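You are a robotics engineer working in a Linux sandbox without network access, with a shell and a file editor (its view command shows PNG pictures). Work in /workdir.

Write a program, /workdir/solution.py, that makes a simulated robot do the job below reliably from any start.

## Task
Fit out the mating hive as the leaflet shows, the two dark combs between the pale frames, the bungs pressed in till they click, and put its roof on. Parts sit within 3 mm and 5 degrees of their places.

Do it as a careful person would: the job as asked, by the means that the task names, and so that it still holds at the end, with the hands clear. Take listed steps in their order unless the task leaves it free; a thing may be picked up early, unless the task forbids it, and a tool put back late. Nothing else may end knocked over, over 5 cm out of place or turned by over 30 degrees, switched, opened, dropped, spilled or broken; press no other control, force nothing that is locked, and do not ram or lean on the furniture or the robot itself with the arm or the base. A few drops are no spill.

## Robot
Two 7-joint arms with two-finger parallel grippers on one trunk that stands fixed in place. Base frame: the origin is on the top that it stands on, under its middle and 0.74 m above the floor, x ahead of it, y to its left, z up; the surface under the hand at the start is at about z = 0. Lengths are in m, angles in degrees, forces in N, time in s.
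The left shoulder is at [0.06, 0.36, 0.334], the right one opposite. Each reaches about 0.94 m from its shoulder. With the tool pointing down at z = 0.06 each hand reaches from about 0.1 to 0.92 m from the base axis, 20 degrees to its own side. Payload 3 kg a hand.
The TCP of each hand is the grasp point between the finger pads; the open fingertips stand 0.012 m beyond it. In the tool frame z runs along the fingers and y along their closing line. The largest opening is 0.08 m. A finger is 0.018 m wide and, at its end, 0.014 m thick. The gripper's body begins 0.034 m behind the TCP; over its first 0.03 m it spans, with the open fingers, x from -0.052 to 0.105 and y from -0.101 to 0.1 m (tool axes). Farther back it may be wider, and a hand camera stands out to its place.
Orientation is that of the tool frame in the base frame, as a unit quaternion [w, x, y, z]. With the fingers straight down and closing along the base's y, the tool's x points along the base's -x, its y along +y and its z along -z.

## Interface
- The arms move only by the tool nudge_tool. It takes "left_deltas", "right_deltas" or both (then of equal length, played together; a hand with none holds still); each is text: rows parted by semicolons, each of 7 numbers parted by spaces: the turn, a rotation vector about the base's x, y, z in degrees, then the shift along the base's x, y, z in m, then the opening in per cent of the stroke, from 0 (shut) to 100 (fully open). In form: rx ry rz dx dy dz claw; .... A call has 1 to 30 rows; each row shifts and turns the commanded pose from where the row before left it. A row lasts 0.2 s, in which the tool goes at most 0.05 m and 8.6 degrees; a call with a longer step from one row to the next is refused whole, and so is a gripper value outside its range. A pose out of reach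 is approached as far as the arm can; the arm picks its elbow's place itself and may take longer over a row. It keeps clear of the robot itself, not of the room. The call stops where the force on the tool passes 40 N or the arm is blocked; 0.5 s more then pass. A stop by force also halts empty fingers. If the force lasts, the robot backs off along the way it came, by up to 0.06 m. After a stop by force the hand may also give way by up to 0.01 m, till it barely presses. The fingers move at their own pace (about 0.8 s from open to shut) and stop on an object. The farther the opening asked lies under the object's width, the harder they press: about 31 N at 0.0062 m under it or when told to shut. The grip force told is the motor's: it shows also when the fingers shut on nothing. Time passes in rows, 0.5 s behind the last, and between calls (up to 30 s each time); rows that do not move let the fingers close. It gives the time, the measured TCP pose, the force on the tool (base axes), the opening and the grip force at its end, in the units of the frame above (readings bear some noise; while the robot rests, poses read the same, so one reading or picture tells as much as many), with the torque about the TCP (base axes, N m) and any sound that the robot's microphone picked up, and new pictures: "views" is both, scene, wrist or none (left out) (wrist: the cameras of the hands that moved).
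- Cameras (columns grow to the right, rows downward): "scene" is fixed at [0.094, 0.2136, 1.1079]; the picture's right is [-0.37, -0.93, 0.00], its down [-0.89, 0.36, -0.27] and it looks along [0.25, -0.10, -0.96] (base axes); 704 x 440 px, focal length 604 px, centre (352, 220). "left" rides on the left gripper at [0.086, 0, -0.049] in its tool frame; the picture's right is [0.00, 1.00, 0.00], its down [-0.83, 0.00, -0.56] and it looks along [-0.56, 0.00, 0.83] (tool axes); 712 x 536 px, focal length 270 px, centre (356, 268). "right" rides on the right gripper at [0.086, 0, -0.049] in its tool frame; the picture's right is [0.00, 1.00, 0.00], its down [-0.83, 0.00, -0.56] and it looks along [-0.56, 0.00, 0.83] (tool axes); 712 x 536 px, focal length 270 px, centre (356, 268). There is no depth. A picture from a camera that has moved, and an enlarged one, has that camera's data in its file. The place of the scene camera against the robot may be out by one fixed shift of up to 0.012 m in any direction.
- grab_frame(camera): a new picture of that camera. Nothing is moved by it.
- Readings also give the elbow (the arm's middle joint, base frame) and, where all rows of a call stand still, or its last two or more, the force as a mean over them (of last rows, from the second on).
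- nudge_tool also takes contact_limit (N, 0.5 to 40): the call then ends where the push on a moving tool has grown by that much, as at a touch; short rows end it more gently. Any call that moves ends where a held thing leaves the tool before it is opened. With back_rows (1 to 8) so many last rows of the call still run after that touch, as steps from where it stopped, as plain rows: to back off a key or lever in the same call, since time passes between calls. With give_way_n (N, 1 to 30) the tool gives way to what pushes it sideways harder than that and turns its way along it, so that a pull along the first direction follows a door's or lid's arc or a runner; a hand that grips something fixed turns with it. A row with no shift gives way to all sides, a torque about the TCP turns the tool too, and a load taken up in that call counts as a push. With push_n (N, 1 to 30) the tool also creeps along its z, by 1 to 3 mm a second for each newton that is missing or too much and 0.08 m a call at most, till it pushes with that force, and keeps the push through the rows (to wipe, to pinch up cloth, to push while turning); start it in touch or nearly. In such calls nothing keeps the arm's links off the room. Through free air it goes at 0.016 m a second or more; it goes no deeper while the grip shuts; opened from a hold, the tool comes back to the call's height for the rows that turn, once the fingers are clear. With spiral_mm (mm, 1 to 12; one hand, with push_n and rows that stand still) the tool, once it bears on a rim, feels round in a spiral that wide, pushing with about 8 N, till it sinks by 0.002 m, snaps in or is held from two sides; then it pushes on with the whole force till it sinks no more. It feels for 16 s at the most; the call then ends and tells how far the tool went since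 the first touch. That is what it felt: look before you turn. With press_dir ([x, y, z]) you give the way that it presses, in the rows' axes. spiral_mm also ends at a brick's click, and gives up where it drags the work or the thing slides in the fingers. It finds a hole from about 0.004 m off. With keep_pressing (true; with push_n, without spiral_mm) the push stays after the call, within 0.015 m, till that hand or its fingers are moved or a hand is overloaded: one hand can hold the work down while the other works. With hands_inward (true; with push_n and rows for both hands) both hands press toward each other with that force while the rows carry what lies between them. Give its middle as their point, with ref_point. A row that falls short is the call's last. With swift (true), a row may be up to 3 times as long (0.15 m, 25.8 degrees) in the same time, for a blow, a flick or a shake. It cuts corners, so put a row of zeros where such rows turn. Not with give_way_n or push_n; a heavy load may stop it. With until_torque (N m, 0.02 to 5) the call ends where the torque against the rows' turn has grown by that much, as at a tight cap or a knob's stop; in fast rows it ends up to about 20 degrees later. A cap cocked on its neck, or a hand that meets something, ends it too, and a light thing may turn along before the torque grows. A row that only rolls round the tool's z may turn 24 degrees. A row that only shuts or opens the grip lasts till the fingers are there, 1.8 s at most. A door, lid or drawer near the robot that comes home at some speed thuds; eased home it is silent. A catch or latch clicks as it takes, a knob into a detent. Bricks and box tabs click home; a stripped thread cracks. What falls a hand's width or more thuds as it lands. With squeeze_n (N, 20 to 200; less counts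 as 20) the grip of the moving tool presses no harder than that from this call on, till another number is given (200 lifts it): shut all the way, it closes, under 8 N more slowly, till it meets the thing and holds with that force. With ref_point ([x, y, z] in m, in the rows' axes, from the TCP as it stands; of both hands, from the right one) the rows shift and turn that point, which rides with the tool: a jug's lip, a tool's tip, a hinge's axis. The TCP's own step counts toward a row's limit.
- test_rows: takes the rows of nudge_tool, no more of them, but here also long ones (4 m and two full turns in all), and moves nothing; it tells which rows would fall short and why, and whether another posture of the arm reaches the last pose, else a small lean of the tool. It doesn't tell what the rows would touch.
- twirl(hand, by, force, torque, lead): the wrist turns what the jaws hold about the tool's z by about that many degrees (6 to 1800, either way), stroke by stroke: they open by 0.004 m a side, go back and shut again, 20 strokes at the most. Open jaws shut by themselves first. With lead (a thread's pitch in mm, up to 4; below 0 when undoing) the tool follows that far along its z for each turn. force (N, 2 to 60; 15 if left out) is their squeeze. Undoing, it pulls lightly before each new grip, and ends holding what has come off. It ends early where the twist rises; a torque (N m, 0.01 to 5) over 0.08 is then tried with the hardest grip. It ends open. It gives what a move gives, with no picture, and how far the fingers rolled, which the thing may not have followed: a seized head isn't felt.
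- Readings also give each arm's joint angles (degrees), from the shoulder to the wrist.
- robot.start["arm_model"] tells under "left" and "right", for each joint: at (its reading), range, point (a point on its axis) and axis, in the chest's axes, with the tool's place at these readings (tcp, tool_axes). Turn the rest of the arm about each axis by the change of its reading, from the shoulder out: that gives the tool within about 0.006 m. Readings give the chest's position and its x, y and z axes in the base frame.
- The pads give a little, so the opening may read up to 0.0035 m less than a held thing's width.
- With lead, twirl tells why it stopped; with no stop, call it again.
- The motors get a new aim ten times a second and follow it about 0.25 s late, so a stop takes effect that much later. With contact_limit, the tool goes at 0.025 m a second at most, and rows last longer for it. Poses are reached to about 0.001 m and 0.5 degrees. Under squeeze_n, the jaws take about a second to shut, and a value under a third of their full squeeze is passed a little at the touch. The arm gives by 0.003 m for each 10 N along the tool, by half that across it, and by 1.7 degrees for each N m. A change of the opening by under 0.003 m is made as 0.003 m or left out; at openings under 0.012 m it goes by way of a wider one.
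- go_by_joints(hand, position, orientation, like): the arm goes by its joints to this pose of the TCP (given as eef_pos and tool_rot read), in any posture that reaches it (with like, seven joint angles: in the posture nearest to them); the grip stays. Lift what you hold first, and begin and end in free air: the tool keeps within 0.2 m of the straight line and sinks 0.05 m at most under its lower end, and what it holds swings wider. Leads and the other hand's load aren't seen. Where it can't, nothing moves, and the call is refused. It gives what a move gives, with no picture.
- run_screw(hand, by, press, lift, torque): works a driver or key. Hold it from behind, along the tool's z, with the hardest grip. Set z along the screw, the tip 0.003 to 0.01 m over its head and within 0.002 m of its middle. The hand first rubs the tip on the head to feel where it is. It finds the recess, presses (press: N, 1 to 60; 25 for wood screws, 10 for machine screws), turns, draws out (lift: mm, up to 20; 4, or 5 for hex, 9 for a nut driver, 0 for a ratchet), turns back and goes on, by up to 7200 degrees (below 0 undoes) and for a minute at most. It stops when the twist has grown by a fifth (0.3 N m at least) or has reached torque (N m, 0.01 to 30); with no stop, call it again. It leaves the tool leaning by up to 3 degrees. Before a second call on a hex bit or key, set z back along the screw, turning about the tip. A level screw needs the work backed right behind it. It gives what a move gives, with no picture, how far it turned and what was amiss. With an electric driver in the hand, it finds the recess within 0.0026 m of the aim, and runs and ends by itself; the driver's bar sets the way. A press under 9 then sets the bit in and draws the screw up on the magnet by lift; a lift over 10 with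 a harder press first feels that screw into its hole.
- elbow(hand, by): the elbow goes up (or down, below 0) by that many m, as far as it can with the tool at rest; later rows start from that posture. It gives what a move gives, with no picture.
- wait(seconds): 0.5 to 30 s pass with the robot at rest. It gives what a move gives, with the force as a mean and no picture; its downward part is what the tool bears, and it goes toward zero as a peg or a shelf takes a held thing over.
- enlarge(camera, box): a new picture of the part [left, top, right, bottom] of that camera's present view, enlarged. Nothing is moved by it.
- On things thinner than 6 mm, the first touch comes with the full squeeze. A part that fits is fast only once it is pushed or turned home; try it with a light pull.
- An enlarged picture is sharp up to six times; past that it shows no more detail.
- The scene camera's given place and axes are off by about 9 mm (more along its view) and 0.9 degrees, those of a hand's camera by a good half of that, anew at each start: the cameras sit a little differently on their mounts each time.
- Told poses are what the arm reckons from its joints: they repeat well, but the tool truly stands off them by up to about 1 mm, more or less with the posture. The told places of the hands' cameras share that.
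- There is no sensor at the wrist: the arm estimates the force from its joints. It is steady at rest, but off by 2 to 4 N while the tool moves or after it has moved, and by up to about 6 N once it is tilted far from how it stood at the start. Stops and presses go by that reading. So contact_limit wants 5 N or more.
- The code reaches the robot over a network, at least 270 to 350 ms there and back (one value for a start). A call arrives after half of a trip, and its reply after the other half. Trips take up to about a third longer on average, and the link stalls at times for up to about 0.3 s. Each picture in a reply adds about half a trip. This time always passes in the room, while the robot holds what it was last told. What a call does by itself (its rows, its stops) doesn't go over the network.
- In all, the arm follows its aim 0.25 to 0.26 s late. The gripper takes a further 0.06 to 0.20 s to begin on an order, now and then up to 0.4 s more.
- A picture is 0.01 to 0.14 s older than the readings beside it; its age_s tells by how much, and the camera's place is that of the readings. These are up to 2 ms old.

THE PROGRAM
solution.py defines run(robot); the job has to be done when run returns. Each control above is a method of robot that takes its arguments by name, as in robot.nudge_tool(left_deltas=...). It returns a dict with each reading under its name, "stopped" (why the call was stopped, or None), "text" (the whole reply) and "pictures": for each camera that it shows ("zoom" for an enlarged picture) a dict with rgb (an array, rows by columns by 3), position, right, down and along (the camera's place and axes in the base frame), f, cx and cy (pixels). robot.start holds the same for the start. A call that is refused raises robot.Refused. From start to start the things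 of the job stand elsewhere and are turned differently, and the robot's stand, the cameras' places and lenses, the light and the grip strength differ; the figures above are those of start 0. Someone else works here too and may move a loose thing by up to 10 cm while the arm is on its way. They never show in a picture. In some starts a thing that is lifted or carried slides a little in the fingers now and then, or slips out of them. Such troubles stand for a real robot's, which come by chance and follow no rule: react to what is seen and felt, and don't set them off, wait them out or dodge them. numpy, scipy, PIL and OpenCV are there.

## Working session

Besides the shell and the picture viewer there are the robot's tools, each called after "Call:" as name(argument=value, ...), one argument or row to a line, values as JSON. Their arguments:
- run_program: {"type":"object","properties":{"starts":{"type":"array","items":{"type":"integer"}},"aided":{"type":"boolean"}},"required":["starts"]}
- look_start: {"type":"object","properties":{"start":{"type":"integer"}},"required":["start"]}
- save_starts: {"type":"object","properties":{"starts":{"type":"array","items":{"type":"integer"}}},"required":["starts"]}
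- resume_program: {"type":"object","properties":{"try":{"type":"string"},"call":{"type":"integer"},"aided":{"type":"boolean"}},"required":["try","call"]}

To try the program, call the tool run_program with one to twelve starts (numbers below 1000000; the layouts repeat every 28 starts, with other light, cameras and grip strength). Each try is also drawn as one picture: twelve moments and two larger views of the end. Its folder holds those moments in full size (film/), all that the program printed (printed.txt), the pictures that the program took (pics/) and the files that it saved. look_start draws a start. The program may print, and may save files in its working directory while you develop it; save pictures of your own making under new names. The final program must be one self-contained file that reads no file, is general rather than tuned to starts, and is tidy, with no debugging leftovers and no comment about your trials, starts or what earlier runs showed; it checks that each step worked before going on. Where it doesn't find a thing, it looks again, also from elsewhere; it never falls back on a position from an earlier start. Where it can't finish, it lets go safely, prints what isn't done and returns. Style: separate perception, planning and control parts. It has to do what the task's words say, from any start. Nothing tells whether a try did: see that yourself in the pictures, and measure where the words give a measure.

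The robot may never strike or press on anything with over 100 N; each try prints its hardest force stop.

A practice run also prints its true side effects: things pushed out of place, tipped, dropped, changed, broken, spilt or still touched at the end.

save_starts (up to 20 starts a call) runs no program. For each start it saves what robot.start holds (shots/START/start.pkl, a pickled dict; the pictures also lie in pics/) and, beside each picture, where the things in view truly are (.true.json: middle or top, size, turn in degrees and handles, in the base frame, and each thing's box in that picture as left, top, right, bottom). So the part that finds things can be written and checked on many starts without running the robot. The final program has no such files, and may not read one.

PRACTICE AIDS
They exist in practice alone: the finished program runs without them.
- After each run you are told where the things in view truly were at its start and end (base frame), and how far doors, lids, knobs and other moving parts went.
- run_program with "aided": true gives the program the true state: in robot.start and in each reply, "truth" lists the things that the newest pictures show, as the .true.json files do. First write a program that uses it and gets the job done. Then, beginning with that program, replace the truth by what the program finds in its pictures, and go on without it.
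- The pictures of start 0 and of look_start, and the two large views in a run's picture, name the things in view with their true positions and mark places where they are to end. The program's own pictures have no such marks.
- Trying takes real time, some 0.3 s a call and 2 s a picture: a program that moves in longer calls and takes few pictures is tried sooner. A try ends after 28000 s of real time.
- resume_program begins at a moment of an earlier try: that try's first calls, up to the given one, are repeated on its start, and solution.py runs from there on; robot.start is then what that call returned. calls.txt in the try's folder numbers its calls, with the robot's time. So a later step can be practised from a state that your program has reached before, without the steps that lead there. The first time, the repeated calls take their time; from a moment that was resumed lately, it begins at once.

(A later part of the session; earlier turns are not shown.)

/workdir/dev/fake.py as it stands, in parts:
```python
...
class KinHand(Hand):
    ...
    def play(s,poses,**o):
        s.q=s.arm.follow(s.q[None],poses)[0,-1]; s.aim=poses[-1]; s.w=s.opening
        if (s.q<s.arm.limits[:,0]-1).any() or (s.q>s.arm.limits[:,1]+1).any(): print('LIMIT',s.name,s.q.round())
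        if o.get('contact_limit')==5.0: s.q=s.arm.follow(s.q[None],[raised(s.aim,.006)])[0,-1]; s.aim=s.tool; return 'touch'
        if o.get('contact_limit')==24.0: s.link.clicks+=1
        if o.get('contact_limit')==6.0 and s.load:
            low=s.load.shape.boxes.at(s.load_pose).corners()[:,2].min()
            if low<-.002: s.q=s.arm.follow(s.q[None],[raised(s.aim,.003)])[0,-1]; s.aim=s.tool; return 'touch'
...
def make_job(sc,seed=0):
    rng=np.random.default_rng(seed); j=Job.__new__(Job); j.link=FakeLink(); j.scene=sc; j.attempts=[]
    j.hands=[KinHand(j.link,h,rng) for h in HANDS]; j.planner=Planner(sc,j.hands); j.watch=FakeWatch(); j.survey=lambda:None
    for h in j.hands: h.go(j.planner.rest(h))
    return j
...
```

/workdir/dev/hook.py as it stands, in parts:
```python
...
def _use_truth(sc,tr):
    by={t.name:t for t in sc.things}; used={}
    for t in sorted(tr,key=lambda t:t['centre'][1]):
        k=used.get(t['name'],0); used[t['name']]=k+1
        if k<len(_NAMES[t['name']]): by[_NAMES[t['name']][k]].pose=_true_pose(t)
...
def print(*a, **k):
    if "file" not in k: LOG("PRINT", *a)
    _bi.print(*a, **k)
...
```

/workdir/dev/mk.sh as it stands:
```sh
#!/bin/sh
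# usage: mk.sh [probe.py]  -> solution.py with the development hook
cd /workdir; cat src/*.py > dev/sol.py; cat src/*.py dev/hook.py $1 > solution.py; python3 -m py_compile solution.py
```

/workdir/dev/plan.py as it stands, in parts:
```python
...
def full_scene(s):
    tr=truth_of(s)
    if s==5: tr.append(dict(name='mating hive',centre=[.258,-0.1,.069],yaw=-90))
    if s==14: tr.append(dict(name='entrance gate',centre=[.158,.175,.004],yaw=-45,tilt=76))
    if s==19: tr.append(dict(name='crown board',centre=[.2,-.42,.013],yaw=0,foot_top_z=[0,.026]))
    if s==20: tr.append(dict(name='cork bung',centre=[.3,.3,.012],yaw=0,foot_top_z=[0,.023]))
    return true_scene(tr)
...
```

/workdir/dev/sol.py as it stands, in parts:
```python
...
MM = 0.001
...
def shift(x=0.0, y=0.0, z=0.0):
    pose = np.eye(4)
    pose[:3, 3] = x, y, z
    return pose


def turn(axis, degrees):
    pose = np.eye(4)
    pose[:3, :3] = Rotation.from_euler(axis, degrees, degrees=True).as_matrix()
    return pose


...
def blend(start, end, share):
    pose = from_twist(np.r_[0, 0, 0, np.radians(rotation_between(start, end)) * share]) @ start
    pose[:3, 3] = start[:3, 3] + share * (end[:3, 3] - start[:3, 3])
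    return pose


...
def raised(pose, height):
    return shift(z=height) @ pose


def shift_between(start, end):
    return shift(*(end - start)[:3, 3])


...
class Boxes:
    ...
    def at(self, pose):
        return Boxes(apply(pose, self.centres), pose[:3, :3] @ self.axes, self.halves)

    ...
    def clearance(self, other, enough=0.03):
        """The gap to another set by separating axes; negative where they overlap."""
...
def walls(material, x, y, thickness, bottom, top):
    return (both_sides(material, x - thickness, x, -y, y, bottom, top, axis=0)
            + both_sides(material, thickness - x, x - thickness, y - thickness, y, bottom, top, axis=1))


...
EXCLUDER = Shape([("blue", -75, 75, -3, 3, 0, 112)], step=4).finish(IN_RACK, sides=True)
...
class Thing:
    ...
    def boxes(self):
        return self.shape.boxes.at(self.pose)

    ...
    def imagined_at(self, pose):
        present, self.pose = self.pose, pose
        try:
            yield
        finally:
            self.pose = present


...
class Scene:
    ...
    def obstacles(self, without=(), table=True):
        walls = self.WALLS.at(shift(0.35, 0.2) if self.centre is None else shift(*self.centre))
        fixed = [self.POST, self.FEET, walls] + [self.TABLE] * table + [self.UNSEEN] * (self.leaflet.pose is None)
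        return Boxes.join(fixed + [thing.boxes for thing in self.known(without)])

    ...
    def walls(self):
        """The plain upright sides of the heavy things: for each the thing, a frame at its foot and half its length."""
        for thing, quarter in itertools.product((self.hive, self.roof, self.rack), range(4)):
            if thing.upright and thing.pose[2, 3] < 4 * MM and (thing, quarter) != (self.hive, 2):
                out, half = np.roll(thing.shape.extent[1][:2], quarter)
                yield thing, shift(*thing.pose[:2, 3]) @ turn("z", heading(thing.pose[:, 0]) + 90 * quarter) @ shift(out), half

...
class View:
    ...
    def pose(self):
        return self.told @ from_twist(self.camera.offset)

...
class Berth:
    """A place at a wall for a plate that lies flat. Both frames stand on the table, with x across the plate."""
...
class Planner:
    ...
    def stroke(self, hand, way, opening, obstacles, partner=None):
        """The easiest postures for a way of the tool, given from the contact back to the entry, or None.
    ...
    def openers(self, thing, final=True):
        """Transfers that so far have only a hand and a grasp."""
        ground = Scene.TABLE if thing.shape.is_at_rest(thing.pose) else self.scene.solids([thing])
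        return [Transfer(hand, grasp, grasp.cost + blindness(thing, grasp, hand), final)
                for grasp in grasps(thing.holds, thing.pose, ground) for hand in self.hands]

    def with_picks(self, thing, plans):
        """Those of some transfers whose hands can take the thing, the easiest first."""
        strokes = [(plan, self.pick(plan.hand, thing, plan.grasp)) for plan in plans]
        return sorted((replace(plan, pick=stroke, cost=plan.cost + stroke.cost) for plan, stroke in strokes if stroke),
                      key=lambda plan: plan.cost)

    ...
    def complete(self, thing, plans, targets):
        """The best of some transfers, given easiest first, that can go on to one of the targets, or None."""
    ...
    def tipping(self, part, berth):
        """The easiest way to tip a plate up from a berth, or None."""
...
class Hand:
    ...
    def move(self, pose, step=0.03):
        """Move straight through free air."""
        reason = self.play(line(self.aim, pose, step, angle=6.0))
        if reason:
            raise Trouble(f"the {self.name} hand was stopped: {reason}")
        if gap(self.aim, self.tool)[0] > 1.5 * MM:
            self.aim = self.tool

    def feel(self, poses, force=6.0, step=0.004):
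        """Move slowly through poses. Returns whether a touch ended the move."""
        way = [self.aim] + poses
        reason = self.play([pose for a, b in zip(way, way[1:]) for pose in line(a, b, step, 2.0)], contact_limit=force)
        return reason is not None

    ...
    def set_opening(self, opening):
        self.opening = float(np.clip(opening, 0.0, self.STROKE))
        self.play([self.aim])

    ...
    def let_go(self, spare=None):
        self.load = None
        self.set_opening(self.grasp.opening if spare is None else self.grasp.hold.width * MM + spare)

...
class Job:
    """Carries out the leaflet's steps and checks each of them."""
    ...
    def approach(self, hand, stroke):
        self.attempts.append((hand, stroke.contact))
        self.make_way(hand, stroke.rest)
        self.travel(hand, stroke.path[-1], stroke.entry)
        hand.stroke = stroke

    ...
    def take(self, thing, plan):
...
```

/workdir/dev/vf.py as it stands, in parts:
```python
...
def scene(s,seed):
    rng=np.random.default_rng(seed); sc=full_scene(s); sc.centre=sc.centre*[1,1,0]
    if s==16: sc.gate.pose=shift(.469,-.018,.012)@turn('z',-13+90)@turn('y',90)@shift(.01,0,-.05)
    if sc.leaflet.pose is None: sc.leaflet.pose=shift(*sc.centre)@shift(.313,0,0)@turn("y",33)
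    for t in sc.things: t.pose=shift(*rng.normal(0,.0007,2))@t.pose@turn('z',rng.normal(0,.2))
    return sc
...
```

```bash
cd /workdir; cat > dev/tipprobe.py <<'EOF'

def _ex(job):
    t = [t for t in job.link.reply["truth"] if t["name"] == "queen excluder"]
    return f"c={np.array(t[0]['centre'])*1000} tilt={t[0].get('tilt')} yaw={t[0]['yaw']}" if t else "?"
def find_berth(job):
    sc, pl, ex = job.scene, job.planner, job.scene.excluder
    picks = pl.with_picks(ex, [p for p in pl.openers(ex, final=False) if p.grasp.hold.fits and p.grasp.cost < 2.5])
    for wall, foot, half in sc.walls():
        if wall is sc.roof: continue
        for along in (0.0, half - 0.03, 0.03 - half):
            f = foot @ shift(y=along); berth = Berth(wall, f, f, 0.112, 0.15)
            flat = f @ shift(0.125, 0, 0.003) @ turn("z", -90) @ turn("x", 90)
            if EXCLUDER.boxes.at(flat).clearance(sc.obstacles([ex], table=False)) < 0.01: continue
            with ex.imagined_at(flat): tip = pl.tipping(ex, berth)
            ups = [f @ shift(0.128) @ turn("z", a) for a in (90, -90)]
            plan = tip and pl.complete(ex, picks[:10], ups)
            if plan: return berth, tip, plan
def run(robot):
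    job = Job(robot); sc, pl, ex = job.scene, job.planner, job.scene.excluder
    _use_truth(sc, robot.start["truth"]); sc.centre = sc.hive.pose[:3, 3] * [1, 1, 0]
    if sc.leaflet.pose is None: sc.leaflet.pose = shift(*sc.centre) @ shift(.313, 0, 0) @ turn("y", 33)
    job.close_in = lambda hand, thing, stroke: (blend(shift_between(*stroke.way[:2]) @ stroke.contact, stroke.contact, 0.25), stroke.contact)
    found = ex.pose is not None and find_berth(job)
    if not found: return print("no berth")
    berth, tip, plan = found
    print("berth at", berth.wall.name)
    job.take(ex, plan); hand = plan.hand
    job.approach(hand, plan.place)
    goal = plan.target @ hand.grasp.tool
    hand.move(raised(goal, 0.01)); hand.feel([raised(goal, -0.002)], step=MM)
    hand.let_go(0.012); out = berth.foot[:3, 0]
    hand.move(shift(*-0.03 * out) @ hand.aim, 0.01); hand.move(raised(hand.aim, 0.15)); hand.stroke = None
    print("flat", _ex(job))
    hand = tip.hand; hand.set_opening(0.0); job.approach(hand, tip.stroke); attitude = shift(*-hand.aim[:3, 3]) @ hand.aim
    seed = int(robot.start["pictures"]["left"]["rgb"].sum()) % 3
    for rate in np.roll([0.15, 0.3, 0.6], seed):
        t = [t for t in job.link.reply["truth"] if t["name"] == "queen excluder"][0]
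        if t["centre"][2] > 0.02: break
        far = np.array(t["centre"]) * [1, 1, 0] + (0.056 + 0.018) * out
        hand.move(shift(*far + 0.13 * Z) @ attitude); hand.move(shift(*far + 0.022 * Z) @ attitude)
        hand.feel([raised(hand.aim, -0.014)], 5.0, 0.7 * MM); hand.move(raised(hand.aim, 1.2 * MM))
        hand.feel([shift(*-max((far - berth.foot[:3, 3]) @ out - 0.119, 0.011) * out) @ hand.aim], 5.0, MM)
        print("rate", rate, "pushed", _ex(job), hand.force)
        start, done = hand.aim, 0
        for upto in (3, 8, 20, 45, 70, 90):
            poses = []
            for angle in [a for a in np.r_[0:20:1.0, 20:91:2.5] if done < a <= upto]:
                c, s = np.cos(np.radians(angle)), np.sin(np.radians(angle))
                length = 0.112 - np.interp(angle, (35, 65), (0, 0.006))
                poses.append(shift(*(length * c + 0.006 * s - 0.112 - rate * min(0.112 * s, 0.03)) * out + length * s * Z) @ start)
            hand.play(poses); done = upto
            print("   ", upto, _ex(job), hand.force)
            if [t for t in job.link.reply["truth"] if t["name"] == "queen excluder"][0]["centre"][2] < 0.004 and upto >= 8: break
        hand.move(shift(*0.008 * out) @ hand.aim, 0.002); hand.move(raised(hand.aim, 0.15 - hand.aim[2, 3]))
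        print("   left", _ex(job))
EOF
sh dev/mk.sh dev/tipprobe.py; cat > /tmp/t3.py <<'EOF'
from fake import *
exec(open('/workdir/dev/tipprobe.py').read().split('def run(')[0])
def f(s):
    sc=full_scene(s); sc.centre=sc.centre*[1,1,0]
    if sc.leaflet.pose is None: sc.leaflet.pose=shift(*sc.centre)@shift(.313,0,0)@turn("y",33)
    r=find_berth(make_job(sc)); return s, r and (r[0].wall.name, r[1].hand.name)
if __name__=='__main__':
    from multiprocessing import Pool
    print(Pool(2).map(f,range(28)))
EOF
timeout 500 dev/py /tmp/t3.py
```

```text
[(0, ('rack', 'left')), (1, ('rack', 'left')), (2, ('rack', 'left')), (3, ('rack', 'left')), (4, ('rack', 'left')), (5, ('hive', 'right')), (6, ('hive', 'right')), (7, ('rack', 'left')), (8, ('hive', 'left')), (9, ('hive', 'left')), (10, ('rack', 'left')), (11, ('rack', 'left')), (12, ('rack', 'left')), (13, ('rack', 'left')), (14, ('rack', 'left')), (15, ('hive', 'right')), (16, ('rack', 'left')), (17, ('rack', 'left')), (18, ('rack', 'left')), (19, ('hive', 'left')), (20, ('hive', 'right')), (21, ('rack', 'left')), (22, ('rack', 'left')), (23, ('rack', 'left')), (24, ('rack', 'left')), (25, ('rack', 'left')), (26, ('rack', 'left')), (27, ('rack', 'left'))]
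```

```bash
cd /workdir; ls; wc -l src/*.py solution.py; cat dev/tipprobe.py; cat dev/mk.sh; ls runs | tail -5
```

```text
__pycache__
dev
pics
runs
shots
solution.py
src
src_026
src_028
src_031
src_033
src_034
start0
   218 src/a_geometry.py
   502 src/b_things.py
   314 src/c_vision.py
   313 src/d_detect.py
   110 src/e_arm.py
   744 src/f_planner.py
   181 src/g_control.py
   455 src/h_job.py
  3006 solution.py
  5843 total

def _ex(job):
    t = [t for t in job.link.reply["truth"] if t["name"] == "queen excluder"]
    return f"c={np.array(t[0]['centre'])*1000} tilt={t[0].get('tilt')} yaw={t[0]['yaw']}" if t else "?"
def find_berth(job):
    sc, pl, ex = job.scene, job.planner, job.scene.excluder
    picks = pl.with_picks(ex, [p for p in pl.openers(ex, final=False) if p.grasp.hold.fits and p.grasp.cost < 2.5])
    for wall, foot, half in sc.walls():
        if wall is sc.roof: continue
        for along in (0.0, half - 0.03, 0.03 - half):
            f = foot @ shift(y=along); berth = Berth(wall, f, f, 0.112, 0.15)
            flat = f @ shift(0.125, 0, 0.003) @ turn("z", -90) @ turn("x", 90)
            if EXCLUDER.boxes.at(flat).clearance(sc.obstacles([ex], table=False)) < 0.01: continue
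            with ex.imagined_at(flat): tip = pl.tipping(ex, berth)
            ups = [f @ shift(0.128) @ turn("z", a) for a in (90, -90)]
            plan = tip and pl.complete(ex, picks[:10], ups)
            if plan: return berth, tip, plan
def run(robot):
    job = Job(robot); sc, pl, ex = job.scene, job.planner, job.scene.excluder
    _use_truth(sc, robot.start["truth"]); sc.centre = sc.hive.pose[:3, 3] * [1, 1, 0]
    if sc.leaflet.pose is None: sc.leaflet.pose = shift(*sc.centre) @ shift(.313, 0, 0) @ turn("y", 33)
    job.close_in = lambda hand, thing, stroke: (blend(shift_between(*stroke.way[:2]) @ stroke.contact, stroke.contact, 0.25), stroke.contact)
    found = ex.pose is not None and find_berth(job)
    if not found: return print("no berth")
    berth, tip, plan = found
    print("berth at", berth.wall.name)
    job.take(ex, plan); hand = plan.hand
    job.approach(hand, plan.place)
    goal = plan.target @ hand.grasp.tool
    hand.move(raised(goal, 0.01)); hand.feel([raised(goal, -0.002)], step=MM)
    hand.let_go(0.012); out = berth.foot[:3, 0]
    hand.move(shift(*-0.03 * out) @ hand.aim, 0.01); hand.move(raised(hand.aim, 0.15)); hand.stroke = None
    print("flat", _ex(job))
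    hand = tip.hand; hand.set_opening(0.0); job.approach(hand, tip.stroke); attitude = shift(*-hand.aim[:3, 3]) @ hand.aim
    seed = int(robot.start["pictures"]["left"]["rgb"].sum()) % 3
    for rate in np.roll([0.15, 0.3, 0.6], seed):
        t = [t for t in job.link.reply["truth"] if t["name"] == "queen excluder"][0]
        if t["centre"][2] > 0.02: break
        far = np.array(t["centre"]) * [1, 1, 0] + (0.056 + 0.018) * out
        hand.move(shift(*far + 0.13 * Z) @ attitude); hand.move(shift(*far + 0.022 * Z) @ attitude)
        hand.feel([raised(hand.aim, -0.014)], 5.0, 0.7 * MM); hand.move(raised(hand.aim, 1.2 * MM))
        hand.feel([shift(*-max((far - berth.foot[:3, 3]) @ out - 0.119, 0.011) * out) @ hand.aim], 5.0, MM)
        print("rate", rate, "pushed", _ex(job), hand.force)
        start, done = hand.aim, 0
        for upto in (3, 8, 20, 45, 70, 90):
            poses = []
            for angle in [a for a in np.r_[0:20:1.0, 20:91:2.5] if done < a <= upto]:
                c, s = np.cos(np.radians(angle)), np.sin(np.radians(angle))
                length = 0.112 - np.interp(angle, (35, 65), (0, 0.006))
                poses.append(shift(*(length * c + 0.006 * s - 0.112 - rate * min(0.112 * s, 0.03)) * out + length * s * Z) @ start)
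            hand.play(poses); done = upto
            print("   ", upto, _ex(job), hand.force)
            if [t for t in job.link.reply["truth"] if t["name"] == "queen excluder"][0]["centre"][2] < 0.004 and upto >= 8: break
        hand.move(shift(*0.008 * out) @ hand.aim, 0.002); hand.move(raised(hand.aim, 0.15 - hand.aim[2, 3]))
        print("   left", _ex(job))
#!/bin/sh
# usage: mk.sh [probe.py]  -> solution.py with the development hook
cd /workdir; cat src/*.py > dev/sol.py; cat src/*.py dev/hook.py $1 > solution.py; python3 -m py_compile solution.py
034_start223
034_start226
034_start227
035_start220
999_start0
```

```bash
cd /workdir; cat src/f_planner.py
```

```text
@dataclass
class Grasp:
    hold: Hold
    tool: np.ndarray  # the tool's pose in the thing's frame
    cost: float

    @property
    def opening(self):
        return (self.hold.width + self.hold.spare) * MM


@dataclass
class Stroke:
    """A way of the tool, in straight legs, between a thing and free air."""
    way: list  # the tool's poses from the contact to the entry
    path: np.ndarray  # the postures along it
    rest: np.ndarray  # the other arm's posture meanwhile
    cost: float

    @property
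    def contact(self):
        return self.way[0]

    @property
    def entry(self):
        return self.way[-1]


@dataclass
class Meeting:
    """The other hand takes a thing over."""
    hand: object
    grasp: Grasp
    arrive: Stroke = None
    leave: Stroke = None


@dataclass
class Slide:
    """One hand presses on a thing and moves it over the table."""
    hand: object
    stroke: Stroke
    cost: float
    opening: float
    motions: list = ()  # from the thing's pose to where it is to be after each leg


@dataclass
class Berth:
    """A place at a wall for a plate that lies flat. Both frames stand on the table, with x across the plate."""
    wall: Thing
    foot: np.ndarray  # at the wall
    edge: np.ndarray  # at the middle of the plate's edge that is to lie there
    depth: float
    width: float

    THICKNESS = 6 * MM

    @property
    def swing(self):
        return wrap(heading(self.foot[:, 0]) - heading(self.edge[:, 0]))

    @property
    def corner(self):
        """Where on the edge the corner lies that meets the wall first."""
        return -np.copysign(self.width / 2, self.swing)

    def docking(self, standoff):
        """The motions that bring that corner to the wall and swing the plate round it."""
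        pivot = self.foot @ shift(standoff, self.corner)
        return [pivot @ turn("z", -angle) @ shift(y=-self.corner) @ inverse(self.edge)
                for angle in np.linspace(self.swing, 0, 2 + int(abs(self.swing) / 8))]

    def hinge(self, angle):
        """The edge's frame once the plate has been tipped up by an angle."""
        return self.foot @ shift(self.THICKNESS * np.sin(np.radians(angle))) @ turn("y", -angle)

    def arc(self, attitude, squeeze=0.0):
        """The tool's poses while its fingertips raise the far edge, which holds on to them if it is squeezed."""
        poses = []
        for angle in np.r_[0:20:1.0, 20:91:2.5]:
            inward, shorter = squeeze * np.interp(angle, (0, 50), (0, 2)), squeeze * np.interp(angle, (35, 65), (0, 1))
            tips = apply(self.hinge(angle), [self.depth - shorter, 0, 1.2 * MM])
            poses.append(shift(*tips + (9 * MM - inward) * self.foot[:3, 0] + fingertip_reach(0) * Z) @ attitude)
        return poses


@dataclass
class Tipping:
    """One hand tips a plate up against a wall."""
    hand: object
    stroke: Stroke
    cost: float
    berth: Berth


@dataclass
class Transfer:
    """One hand takes a thing and sets it down at a target."""
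    hand: object
    grasp: Grasp
    cost: float
    final: bool = True  # whether the target is the part's seat
    pick: Stroke = None  # None if the hand has it already
    meeting: Meeting = None
    place: Stroke = None
    target: np.ndarray = None

    @property
    def fitter(self):
        """The hand that sets the thing down."""
        return self.meeting.hand if self.meeting else self.hand


def tool_down(position, yaw, tilt=0.0):
    """The fingers down; a tilt above 0 lifts the camera's side."""
    return shift(*position) @ turn("z", yaw) @ turn("y", 180 + tilt)


def tool_for_view(mount, target, yaw, pitch, distance):
    """The tool pose that aims its camera at a point, pitched from straight down toward the yaw."""
    tool = tool_down((0, 0, 0), yaw, np.degrees(np.arccos(mount[2, 2])) - pitch)
    return shift(*(target - apply(tool @ mount, [0, 0, distance]))) @ tool


def fingertip_reach(tilt):
    """How far the lowest corner of tilted fingers lies under the TCP."""
    return (12 * np.cos(np.radians(tilt)) + 9 * np.sin(np.radians(abs(tilt)))) * MM


def grasps(holds, pose, ground=Scene.TABLE):
    """The ways to pinch a thing from above, where the closing line isn't too steep, as deep as the ground allows."""
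    for hold in holds:
        closing, point = pose[:3, :3] @ hold.axis, apply(pose, np.array(hold.point) * MM)
        down = unit(closing[2] * closing - Z)
        fingers = Boxes.join([finger_boxes((hold.width + hold.spare) * MM), finger_boxes(hold.width * MM)])
        for flip, tilt in itertools.product(hold.flips, hold.tilts) if abs(closing[2]) < 0.75 else ():
            tool = shift(*point - fingertip_reach(tilt) * down) @ from_axes(flip * closing, down) @ turn("y", tilt)
            lack = 0.7 * MM - fingers.at(shift(*hold.depth * MM * down) @ tool).clearance(ground, 0.7 * MM)
            depth = hold.depth * MM - lack / -down[2]
            if depth > MM:
                yield Grasp(hold, inverse(pose) @ shift(*depth * down) @ tool,
                            hold.cost + (tilt / 22) ** 2 + (tilt < 0) * 0.3)


def landing(thing, pad, attitude, opening):
    """The tool's pose once its lowest fingertips have come down on a thing over a point of it, or None."""
    fingers = finger_boxes(opening)
    tips = fingers.at(attitude).corners()
    tool = shift(*apply(thing.pose, pad) - tips[tips[:, 2] < tips[:, 2].min() + MM].mean(0) + 0.1 * Z) @ attitude
    for _ in range(12):
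        room = fingers.at(tool).clearance(thing.boxes)
        tool = raised(tool, -room)
        if room < 0.2 * MM:
            return tool if PALM.at(tool).clearance(thing.boxes) > 6 * MM else None
    return None


def blindness(thing, grasp, hand):
    """A cost for holding the excluder so that the camera sees only its upper edge, and so no turn in the fingers."""
    return 3.0 * (thing.shape is EXCLUDER and abs((grasp.tool @ hand.mount)[0, 3]) < thing.shape.extent[1][0] + 7 * MM)


def release_height(part, grasp):
    """How far over its seat the fingers have to let a part go."""
    tips = finger_boxes(grasp.opening).at(part.seat @ grasp.tool).corners()[:, 2].min()
    return max(part.finger_floor * MM - tips, 0.0)


def sphere_gap(boxes, centres, radii):
    distances = boxes.distance(centres.reshape(-1, 3)).reshape(centres.shape[:-1])
    return (distances - radii).min()


def shortest_path(nodes, passable):
    """The indices of the shortest chain of postures from the first to the second, or None."""
    queue, settled = [(0.0, [0])], set()
    while queue:
        _, path = heapq.heappop(queue)
        here = path[-1]
        if here in settled or here and not passable(path[-2], here):
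            continue
        if here == 1:
            return path
        settled.add(here)
        for onward in set(range(len(nodes))) - settled:
            length = np.abs(np.diff(nodes[path + [onward, 1]], axis=0)).max(1).sum()
            heapq.heappush(queue, (length + 30 * len(path), path + [onward]))
    return None


class Planner:
    """Finds postures, ways and grasps that keep clear of the things and of the robot itself."""

    CARRY_HEIGHT = 0.27
    EASY = 7.0  # the cost of a transfer up to which no detour is sought
    LEANS = (((0, 0), (25, 0)), ((-25, 0), (45, 0), (0, 25), (0, -25), (30, 30), (30, -30)))  # tilts and rolls

    def __init__(self, scene, hands):
        self.scene, self.hands = scene, hands
        self.random = np.random.default_rng(0)
        self.failures = []  # hands and contacts of the strokes that went wrong in the present step
        self.endings = {}  # for a part, the ways to seat it after a hand-over

    def other(self, hand):
        return next(other for other in self.hands if other is not hand)

    # ----- clearance

    def gaps(self, hand, postures, body, obstacles, rest, meeting=False):
        """The least gap of an arm to the things, and that of it and its hand to the robot."""
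        other = self.other(hand)
        mine, theirs = hand.arm.spheres(postures), other.arm.spheres(rest)
        my_hand = body.along(hand.arm.tool(postures))
        their_hand = (PALM if meeting else other.body).at(other.arm.tool(rest))
        radii, limb, trunk = Arm.RADII, Arm.LIMB, Arm.TRUNK
        between = np.linalg.norm(mine[:, :, None] - theirs, axis=3) - radii[:, None] - radii
        own = min(sphere_gap(body, apply(inverse(tool), centres[trunk]), radii[trunk])
                  for tool, centres in zip(hand.arm.tool(postures), mine))
        return np.array([sphere_gap(obstacles, mine[:, limb], radii[limb]),
                         min(sphere_gap(their_hand, mine[:, limb], radii[limb]), between.min(), own,
                             sphere_gap(my_hand, theirs, radii), my_hand.clearance(their_hand))])

    def stroke(self, hand, way, opening, obstacles, partner=None):
        """The easiest postures for a way of the tool, given from the contact back to the entry, or None.

        Where the hands meet, partner is the other arm's posture.
        """
        poses = way[:1] + [pose for a, b in zip(way, way[1:]) for pose in line(a, b, step=0.025)]
        fingers = finger_boxes(opening).along(poses).clearance(obstacles)
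        palm = PALM.along(poses).clearance(obstacles)
        first = hand.arm.easy_postures(way[0]) if fingers > 0 and palm > 2 * MM else []
        if not len(first):
            return None
        paths = hand.arm.follow(first, poses)
        strains = hand.arm.strain(paths).max(1) + np.maximum(np.ptp(paths, axis=1).max(1) - 40, 0) / 15
        tightness = 3 * np.exp(-palm / 0.005) + np.exp(-fingers / 0.002)
        tightness += 1.5 * sum(who is hand and close(failed, way[0], 0.04, 20) for who, failed in self.failures)
        meeting = partner is not None
        rests = [partner] if meeting else (self.rest(self.other(hand)), self.rest(self.other(hand), way[0]))
        best = None
        for index in np.argsort(strains)[:(strains < Arm.STRAIN_LIMIT).sum()]:
            for effort, rest in enumerate(rests):
                cost = strains[index] + tightness + effort
                if best is None or cost + 0.4 < best.cost:
                    room = self.gaps(hand, paths[index], hand_boxes(opening), obstacles, rest, meeting)
                    cost += 4 * np.exp(-room.min() / 0.012)
                    if room.min() > 5 * MM and (best is None or cost < best.cost):
                        best = Stroke(way, paths[index], rest, cost)
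        return best

    # ----- ways through free air

    def rest(self, hand, work=None):
        """A posture in which an idle arm is out of the way; with work, its shoulder turns its slim side there."""
        side, shoulder = hand.side, hand.arm.shoulder
        offset = [0.32, side * max(side * (self.scene.centre[1] - shoulder[1]) + 0.45, 0.0), 0.08]
        if work is None:
            return hand.arm.easy_postures(tool_down(shoulder + offset, heading(offset)))[0]
        inward = np.clip(-0.65 * side * heading(work[:3, 3] - shoulder), -10, 60)
        return np.array([inward, -20, -inward - max(abs(heading(offset)), 35), 115, 0, 80, 0])

    def posture(self, hand, tools):
        """The easiest clear posture for any of several tool poses, and that pose."""
        obstacles, rest = self.scene.obstacles([hand.load]), self.other(hand).joints
        options = [(hand.arm.strain(joints) + np.abs(joints - hand.joints).max() / 150, joints, tool)
                   for tool in tools if hand.body.at(tool).clearance(obstacles) >= 0.025
                   for joints in hand.arm.easy_postures(tool, 3)]
        for _, joints, tool in sorted(options, key=lambda option: option[0]):
            if self.gaps(hand, joints[None], hand.body, obstacles, rest).min() > 0.025:
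                return joints, tool
        raise Trouble(f"the {hand.name} arm has no clear posture there")

    def viewpoint(self, hand, target, yaws, pitches, distances):
        """The easiest posture and tool pose among some ways of looking at a point."""
        return self.posture(hand, [tool_for_view(hand.mount, np.array(target), *way)
                                   for way in itertools.product(yaws, pitches, distances)])

    def leg_gaps(self, hand, start, end, obstacles, pits):
        """The least gaps to the things and to the robot on the straight way in joint space."""
        postures = np.linspace(start, end, 3 + int(np.abs(end - start).max() / 4))
        tools = hand.arm.tool(postures)
        places = tools[:, :3, 3]
        if (np.linalg.norm(places - np.linspace(places[0], places[-1], len(places)), axis=1).max() > 0.16
                or places[:, 2].min() < min(places[0, 2], places[-1, 2]) - 0.035
                or any(pit.distance(hand.load_middles(tools)).min() < 0 for pit in pits)):
            return -np.ones(2)
        room = hand.body.along(tools).clearance(obstacles)
        if room < -0.02:
            return -np.ones(2)
        return np.minimum(self.gaps(hand, postures, hand.body, obstacles, self.other(hand).joints), [room, 1])

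    def vias(self, hand, ends, pits):
        """Postures to pass through: first some beside the ends and round the pits, then batches of random ones."""
        tools, beside = hand.arm.tool(ends), []
        corners = np.vstack([np.zeros((0, 3))] + [pit.grown(0.035).corners()[::2] for pit in pits])
        corners[:, 2] = tools[:, 2, 3].max()
        for end, tool in zip(ends, tools):
            offsets = [(0, 0, 0.08), (0, 0, 0.18), (0.1, 0, 0.1), (-0.1, 0, 0.1), (0, 0.15, 0.02), (0, -0.15, 0.02),
                       (0, 0.15, 0.12), (0, -0.15, 0.12), (0.05, 0.1, 0.05), (0.05, -0.1, 0.05), *corners - tool[:3, 3]]
            beside += [hand.arm.follow(end[None], line(tool, shift(*by) @ tool, step=0.05))[0, -1] for by in offsets]
        yield beside + [ends.mean(0)] + ([] if self.scene.centre is None else [self.rest(hand)])
        for _ in range(1 if pits else 3):
            shares = np.clip(self.random.uniform(-0.5, 1.5, (40, 1)), 0, 1)
            scatter = self.random.uniform(5, 25, (40, 1)) * self.random.standard_normal((40, 7))
            yield ends[0] + shares * (ends[1] - ends[0]) + scatter

    def route_round(self, hand, goal, pits):
        """Postures by which an arm gets to a goal while its load keeps off some pits, or None."""
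        obstacles, nodes = self.scene.obstacles([hand.load]), [np.array(hand.joints), goal]

        @lru_cache(None)
        def room(one, two):
            return self.leg_gaps(hand, nodes[one], nodes[two], obstacles, pits)

        def passable(one, two):
            tightest = np.minimum(room(one, one), room(two, two))
            return (room(one, two) >= np.minimum(0.023, tightest - 0.2 * np.abs(tightest) - 0.5 * MM)).all()

        if room(1, 1).min() < MM:
            return None
        if passable(0, 1):
            return [goal]
        for vias in self.vias(hand, np.array(nodes), pits):
            nodes += [via for via in vias if hand.arm.strain(via) < 1.5 * Arm.STRAIN_LIMIT
                      and self.leg_gaps(hand, via, via, obstacles, pits).min() > 0.015]
< truncated lines 327-512 >
...y enough."""
        self.endings = {}
        direct = self.to_seat(part)
        if part.pose is None:
            moves = []
        elif direct is None:
            moves = self.ways_out(part)
        else:
            moves = self.detours(part, direct.cost)
        move = next((move for move in moves if move[1]), (part, direct))
        if move[1] is None:
            raise DeadEnd(f"there is no way to take the {part.name} to its seat")
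        return move

    def detours(self, part, cost):
        """Things with plans, which may be None, that spare a hard way to the seat or one that keeps going wrong."""
        if len(self.failures) >= 4 and not part.upright:
            self.failures = []
            yield part, self.draw_out(part)
        if cost > self.EASY:
            limit = min(cost - 2, self.EASY + 1.5)
            detour = self.slide(part, limit) or part.upright and self.relay(part, limit)
            yield part, detour if detour and detour.cost < cost else None

    def ways_out(self, part):
        """Things with plans, which may be None, for when a part can't go to its seat from where it lies."""
        yield part, self.stand_up(part) or self.slide(part, np.inf) or self.relay(part, np.inf)
        yield from self.clearings(part, lambda: self.to_seat(part) or self.stand_up(part) or self.slide(part, np.inf))
        yield part, self.draw_out(part)
        yield from self.clearings(part, lambda: self.draw_out(part))

    def clearings(self, part, way):
        """A part's neighbours, with plans to set them aside if that opens a way for the part."""
        for thing in self.neighbours(part):
            def helps(spot):
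                with thing.imagined_at(spot):
                    return bool(way())

            yield thing, self.relay(thing, np.inf, helps) if helps(None) else None

    def neighbours(self, part):
        """The other parts that stand on the table or have fallen near a part, the nearest first."""
        loose = [other for other in self.scene.known([part])
                 if other.lays and (other.pose[2, 3] < 4 * MM or not other.upright)]
        gaps = [(other.boxes.clearance(part.boxes, 0.15), other) for other in loose]
        return [other for distance, other in sorted(gaps, key=lambda entry: entry[0]) if distance < 0.12]

    def outreach(self, point):
        """How far a place lies from the nearer arm's foot."""
        return min(np.linalg.norm((point - hand.arm.shoulder)[:2]) for hand in self.hands)

    def remoteness(self, point):
        """A cost for places that lie too near to an arm's foot or too far from both."""
        return 30 * max(0.3 - self.outreach(point), 0) + 10 * max(self.outreach(point) - 0.62, 0)

    def glide_test(self, part):
        """A test for poses of a part: on the table, and no nearer to any thing than is safe or than the part now is."""
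        sets = [thing.boxes for thing in self.scene.known([part])] + [self.scene.obstacles(self.scene.things, False)]
        limits = [(boxes, min(part.boxes.clearance(boxes) - 1.5 * MM, 6 * MM)) for boxes in sets]
        return lambda poses: (abs(poses[-1][1, 3] - self.scene.centre[1]) < 0.6
                              and all(part.shape.boxes.along(poses).clearance(boxes) > least for boxes, least in limits))

    def free_motions(self, part, longest):
        """The straight ways over the table that are free for a part, each with a cost."""
        clear = self.glide_test(part)
        for way in range(0, 360, 15):
            reached = part.pose
            for distance in (0.03, 0.05, 0.075, 0.1, 0.14, 0.19, 0.25, 0.32):
                motion = shift(*distance * turn("z", way)[:3, 0])
                if distance > longest or not clear(line(reached, motion @ part.pose, 0.01)):
                    break
                reached = motion @ part.pose
                yield 8 * distance + self.remoteness(apply(motion, part.middle)), motion

    def motions_to_picks(self, part, plans, limit):
        """Motions after which one of some transfers can begin at a cost under a limit, the best first."""
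        plans = sorted(plans, key=lambda plan: plan.cost)[:60]
        obstacles, options, rated = self.scene.obstacles([part], table=False), [], []
        for effort, motion in self.free_motions(part, 0.33):
            end = motion @ part.pose
            rooms = [hand_boxes(plan.grasp.opening).at(end @ plan.grasp.tool).clearance(obstacles) for plan in plans]
            roomy = sorted(((plan.cost + 10 * np.exp(-room / 0.01), plan) for room, plan in zip(rooms, plans)
                            if room > 7 * MM), key=lambda entry: entry[0])
            options += [(effort + roomy[0][0], effort, motion, [plan for _, plan in roomy[:8]])] if roomy else []
        for _, effort, motion, plans in sorted(options, key=lambda option: option[0])[:40]:
            with part.imagined_at(motion @ part.pose):
                rated += [(effort + plan.cost, motion) for plan in self.with_picks(part, plans)[:1] if plan.cost < limit]
        return [motion for _, motion in sorted(rated, key=lambda entry: entry[0])[:12]]

    def slide(self, part, limit):
        """A way to slide a low part to where bringing it to its seat costs less than the limit, or None."""
        presses = self.presses(part, part.pads) if part.boxes.corners()[:, 2].max() < 0.07 else []
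        if not presses:
            return None
        plans = self.openers(part)
        plans = (filter(None, (self.with_place(part, plan, self.scene.seats(part)) for plan in plans)) if part.upright
                 else self.with_hand_overs(part, plans, 12 * MM))
        slides = (self.press_and_slide(part, presses, [motion]) for motion in self.motions_to_picks(part, plans, limit))
        return next(filter(None, slides), None)

    def draw_out(self, part):
        """A way to slide a part to where a hand can take it or, failing that, further into the open; or None."""
        presses, obstacles = self.presses(part, part.pads), self.scene.obstacles([part], table=False)
        if not presses:
            return None

        def crowding(motion):
            return 8 * np.exp(-max(part.boxes.at(motion).clearance(obstacles, 0.15), 0) / 0.05)

        leans, present = self.scene.leans(part), crowding(np.eye(4)) + self.remoteness(part.middle)
        rated = [(effort + crowding(motion), motion) for effort, motion in self.free_motions(part, 0.12 if leans else 0.33)]
        motions = [] if leans else self.motions_to_picks(part, self.openers(part), np.inf)
        motions += [motion for cost, motion in sorted(rated, key=lambda entry: entry[0])[:30] if cost < present - 0.3]
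        return next(filter(None, (self.press_and_slide(part, presses, [motion]) for motion in motions)), None)

    def presses(self, part, pads):
        """The easiest ways to set the fingertips on a part; leaning far, or with one finger, only if there are few."""
        obstacles, slides = self.scene.obstacles([part]), []
        for leans in self.LEANS:
            ways = itertools.product(enumerate(pads), range(0, 360, 30), leans) if len(slides) < 8 else ()
            for (rank, pad), yaw, (tilt, roll) in ways:
                attitude, opening = tool_down((0, 0, 0), yaw, tilt) @ turn("x", roll), 0.08 * bool(roll)
                contact = landing(part, np.array(pad) * MM, attitude, opening)
                for hand in self.hands if contact is not None else ():
                    stroke = self.stroke(hand, [raised(contact, rise) for rise in (0, 0.045, 0.12)], opening, obstacles)
                    penalty = 0.6 * min(rank, 1) + np.hypot(tilt, roll) / 20
                    slides += [Slide(hand, stroke, stroke.cost + penalty, opening)] if stroke else []
        return sorted(slides, key=lambda slide: slide.cost)[:16]

    def press_and_slide(self, part, presses, motions):
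        """The easiest of some presses that can go on through motions, or None. A part that leans may sink meanwhile."""
        obstacles, slides = self.scene.obstacles([part]), []
        for press in presses:
            way = press.stroke.way
            fall = np.clip(way[0][2, 3] - 0.037, 0, 0.03) * self.scene.leans(part)
            legs = [raised(motion @ way[0], -fall) for motion in motions[::-1]]
            stroke = self.stroke(press.hand, [motions[-1] @ way[-1], *legs, *way], press.opening, obstacles)
            if stroke:
                slides.append(replace(press, stroke=replace(stroke, way=way), cost=stroke.cost + press.cost, motions=motions))
        return min(slides, key=lambda slide: slide.cost, default=None)

    # ----- the excluder can't be pinched where it lies flat: it is slid to a wall and tipped up against it

    def berths(self, part):
        """The berths to which a flat plate can glide, the nearest first."""
        sizes, clear, rated = np.ptp(part.shape.extent, axis=0)[[0, 2]], self.glide_test(part), []
        for (wall, foot, half), quarter in itertools.product(self.scene.walls(), range(4)):
            depth, width = np.roll(sizes, quarter)
            edge = shift(*part.middle[:2]) @ turn("z", heading(part.pose[:, 0]) + 90 * quarter) @ shift(-depth / 2)
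            for along in [(inverse(foot) @ edge)[1, 3], *np.linspace(0.025 - half, half - 0.025, 9)]:
                berth = Berth(wall, foot @ shift(y=along), edge, depth, width)
                way = [motion @ part.pose for motion in [np.eye(4), *berth.docking(7 * MM)]]
                if (abs(along) < half - 0.015 and abs(berth.swing) < 55
                        and clear([pose for a, b in zip(way, way[1:]) for pose in line(a, b, 0.01)])):
                    distance = np.linalg.norm((berth.foot - edge)[:3, 3])
                    rated.append((10 * distance + abs(berth.swing) / 30 + (depth > width) * (distance > 0.01), berth))
        return [berth for _, berth in sorted(rated, key=lambda entry: entry[0])]

    def tipping(self, part, berth):
        """The easiest way to tip a plate up from a berth, or None."""
        obstacles, options = self.scene.obstacles([part]), []
        for hand, half_turn in itertools.product(self.hands, (0, 180)):
            arc = berth.arc(tool_down((0, 0, 0), heading(berth.foot[:, 0]) + half_turn))
            way = [shift(*9 * MM * berth.foot[:3, 0] + rise * Z) @ arc[0] for rise in (0, 0.045, 0.12)]
            stroke = self.stroke(hand, [raised(arc[-1], 0.07), *arc[::-4], *way], 0.0, obstacles)
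            options += [Tipping(hand, replace(stroke, way=way), stroke.cost, berth)] if stroke else []
        return min(options, key=lambda option: option.cost, default=None)

    def stand_up(self, part):
        """The next move toward standing a flat plate up where a hand can take it, or None."""
        presses = {}
        for berth in self.berths(part)[:60] if self.scene.lies_flat(part) else ():
            with part.imagined_at(part.shape.right_way_up(berth.hinge(90) @ inverse(berth.edge) @ part.pose)):
                free = part.boxes.clearance(self.scene.obstacles([part, berth.wall], table=False)) > 4 * MM
                tipping = free and self.tipping(part, berth)
                if not tipping or not self.to_seat(part):
                    continue
            if close(berth.foot, berth.edge, 6 * MM, 3):
                return tipping
            spots = [(along * berth.depth, -across * berth.corner, 0) for along, across in ((0.5, 0.6), (0.8, 0.6))]
            pads = tuple(map(tuple, np.rint(apply(inverse(part.pose) @ berth.edge, spots) / MM)))
            presses[pads] = presses[pads] if pads in presses else self.presses(part, pads)
            slide = self.press_and_slide(part, presses[pads], berth.docking(-2 * MM))
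            if slide:
                return slide
        return None

    # ----- setting a thing aside

    def free_spots(self, thing, lay, hand, near):
        """Pairs of opposite poses in which a hand can lay a thing on the table to be taken up again, the best first."""
        obstacles, front = self.scene.obstacles([thing], table=False), apply(self.scene.hive.pose, [-0.1, 0, 0])
        tall = Boxes.join(other.boxes for other in self.scene.known([thing]) if other.shape is not BUNG)
        lay, spots = shift(*-apply(lay, thing.shape.middle)[:2]) @ lay, []
        for x, y, yaw in itertools.product(np.arange(0.2, 0.68, 0.04), np.arange(-0.56, 0.6, 0.04), (0, 90)):
            point = np.array([x, self.scene.centre[1] + y, 0])
            pair = [shift(*point) @ turn("z", yaw + half) @ lay for half in (0, 180)]
            boxes, outreach = thing.shape.boxes.at(pair[0]), self.outreach(point)
            if (outreach > 0.24 and 0.24 < np.linalg.norm((point - hand.arm.shoulder)[:2]) < 0.76
                    and np.linalg.norm(point - front) > 0.22 and boxes.clearance(obstacles) > 0.02):
                spots.append((3 * np.exp(-boxes.clearance(tall, 0.1) / 0.04) + 12 * max(0.34 - outreach, 0)
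                              + np.linalg.norm(point - near) + abs(point[1]) * (lay[2, 2] < 0.9), pair))
        return [pair for _, pair in sorted(spots, key=lambda entry: entry[0])]

    def relay(self, moved, limit, helps=None):
        """A way to set a thing down on a free spot that helps, and from which fitting it costs under a limit; or None."""
        for lay in moved.lays:
            plans = [plan for plan in self.openers(moved, final=False)
                     if (lay @ plan.grasp.tool)[2, 2] < 0.1 and abs((lay @ plan.grasp.tool)[2, 1]) < 0.5]
            picks, tries = self.with_picks(moved, plans), 8
            for pair in self.free_spots(moved, lay, picks[0].hand, moved.middle)[:30] if picks else ():
                plan = tries > 0 and self.complete(moved, picks[:16], pair)
                if plan:
                    with moved.imagined_at(plan.target):
                        onward = self.to_seat(moved)
                    tries -= not moved.upright
                    if onward and onward.cost < min(limit, self.EASY + 1.5 + 3 * bool(onward.meeting)):
                        if helps is None or helps(plan.target):
                            return plan
                        tries -= 3
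        return None

    def putting_back(self, hand):
        """A way to set a held thing down: where it lay, on a free spot, or at the worst as it hangs from the fingers."""
        thing, plan = hand.load, Transfer(hand, hand.grasp, 0.0, final=False)
        hanging = tool_down(hand.tool[:3, 3], 0) @ inverse(hand.grasp.tool)
        hanging = raised(hanging, -thing.shape.boxes.at(hanging).corners()[:, 2].min())
        spots = (pair for lay in [*thing.lays, hanging] for pair in self.free_spots(thing, lay, hand, hanging[:3, 3])[:12])
        for targets in itertools.chain([[hand.origin]] * (hand.origin is not None), spots):
            result = self.with_place(thing, plan, targets)
            if result:
                return result
        raise DeadEnd(f"there is no way to put the {thing.name} back")
```

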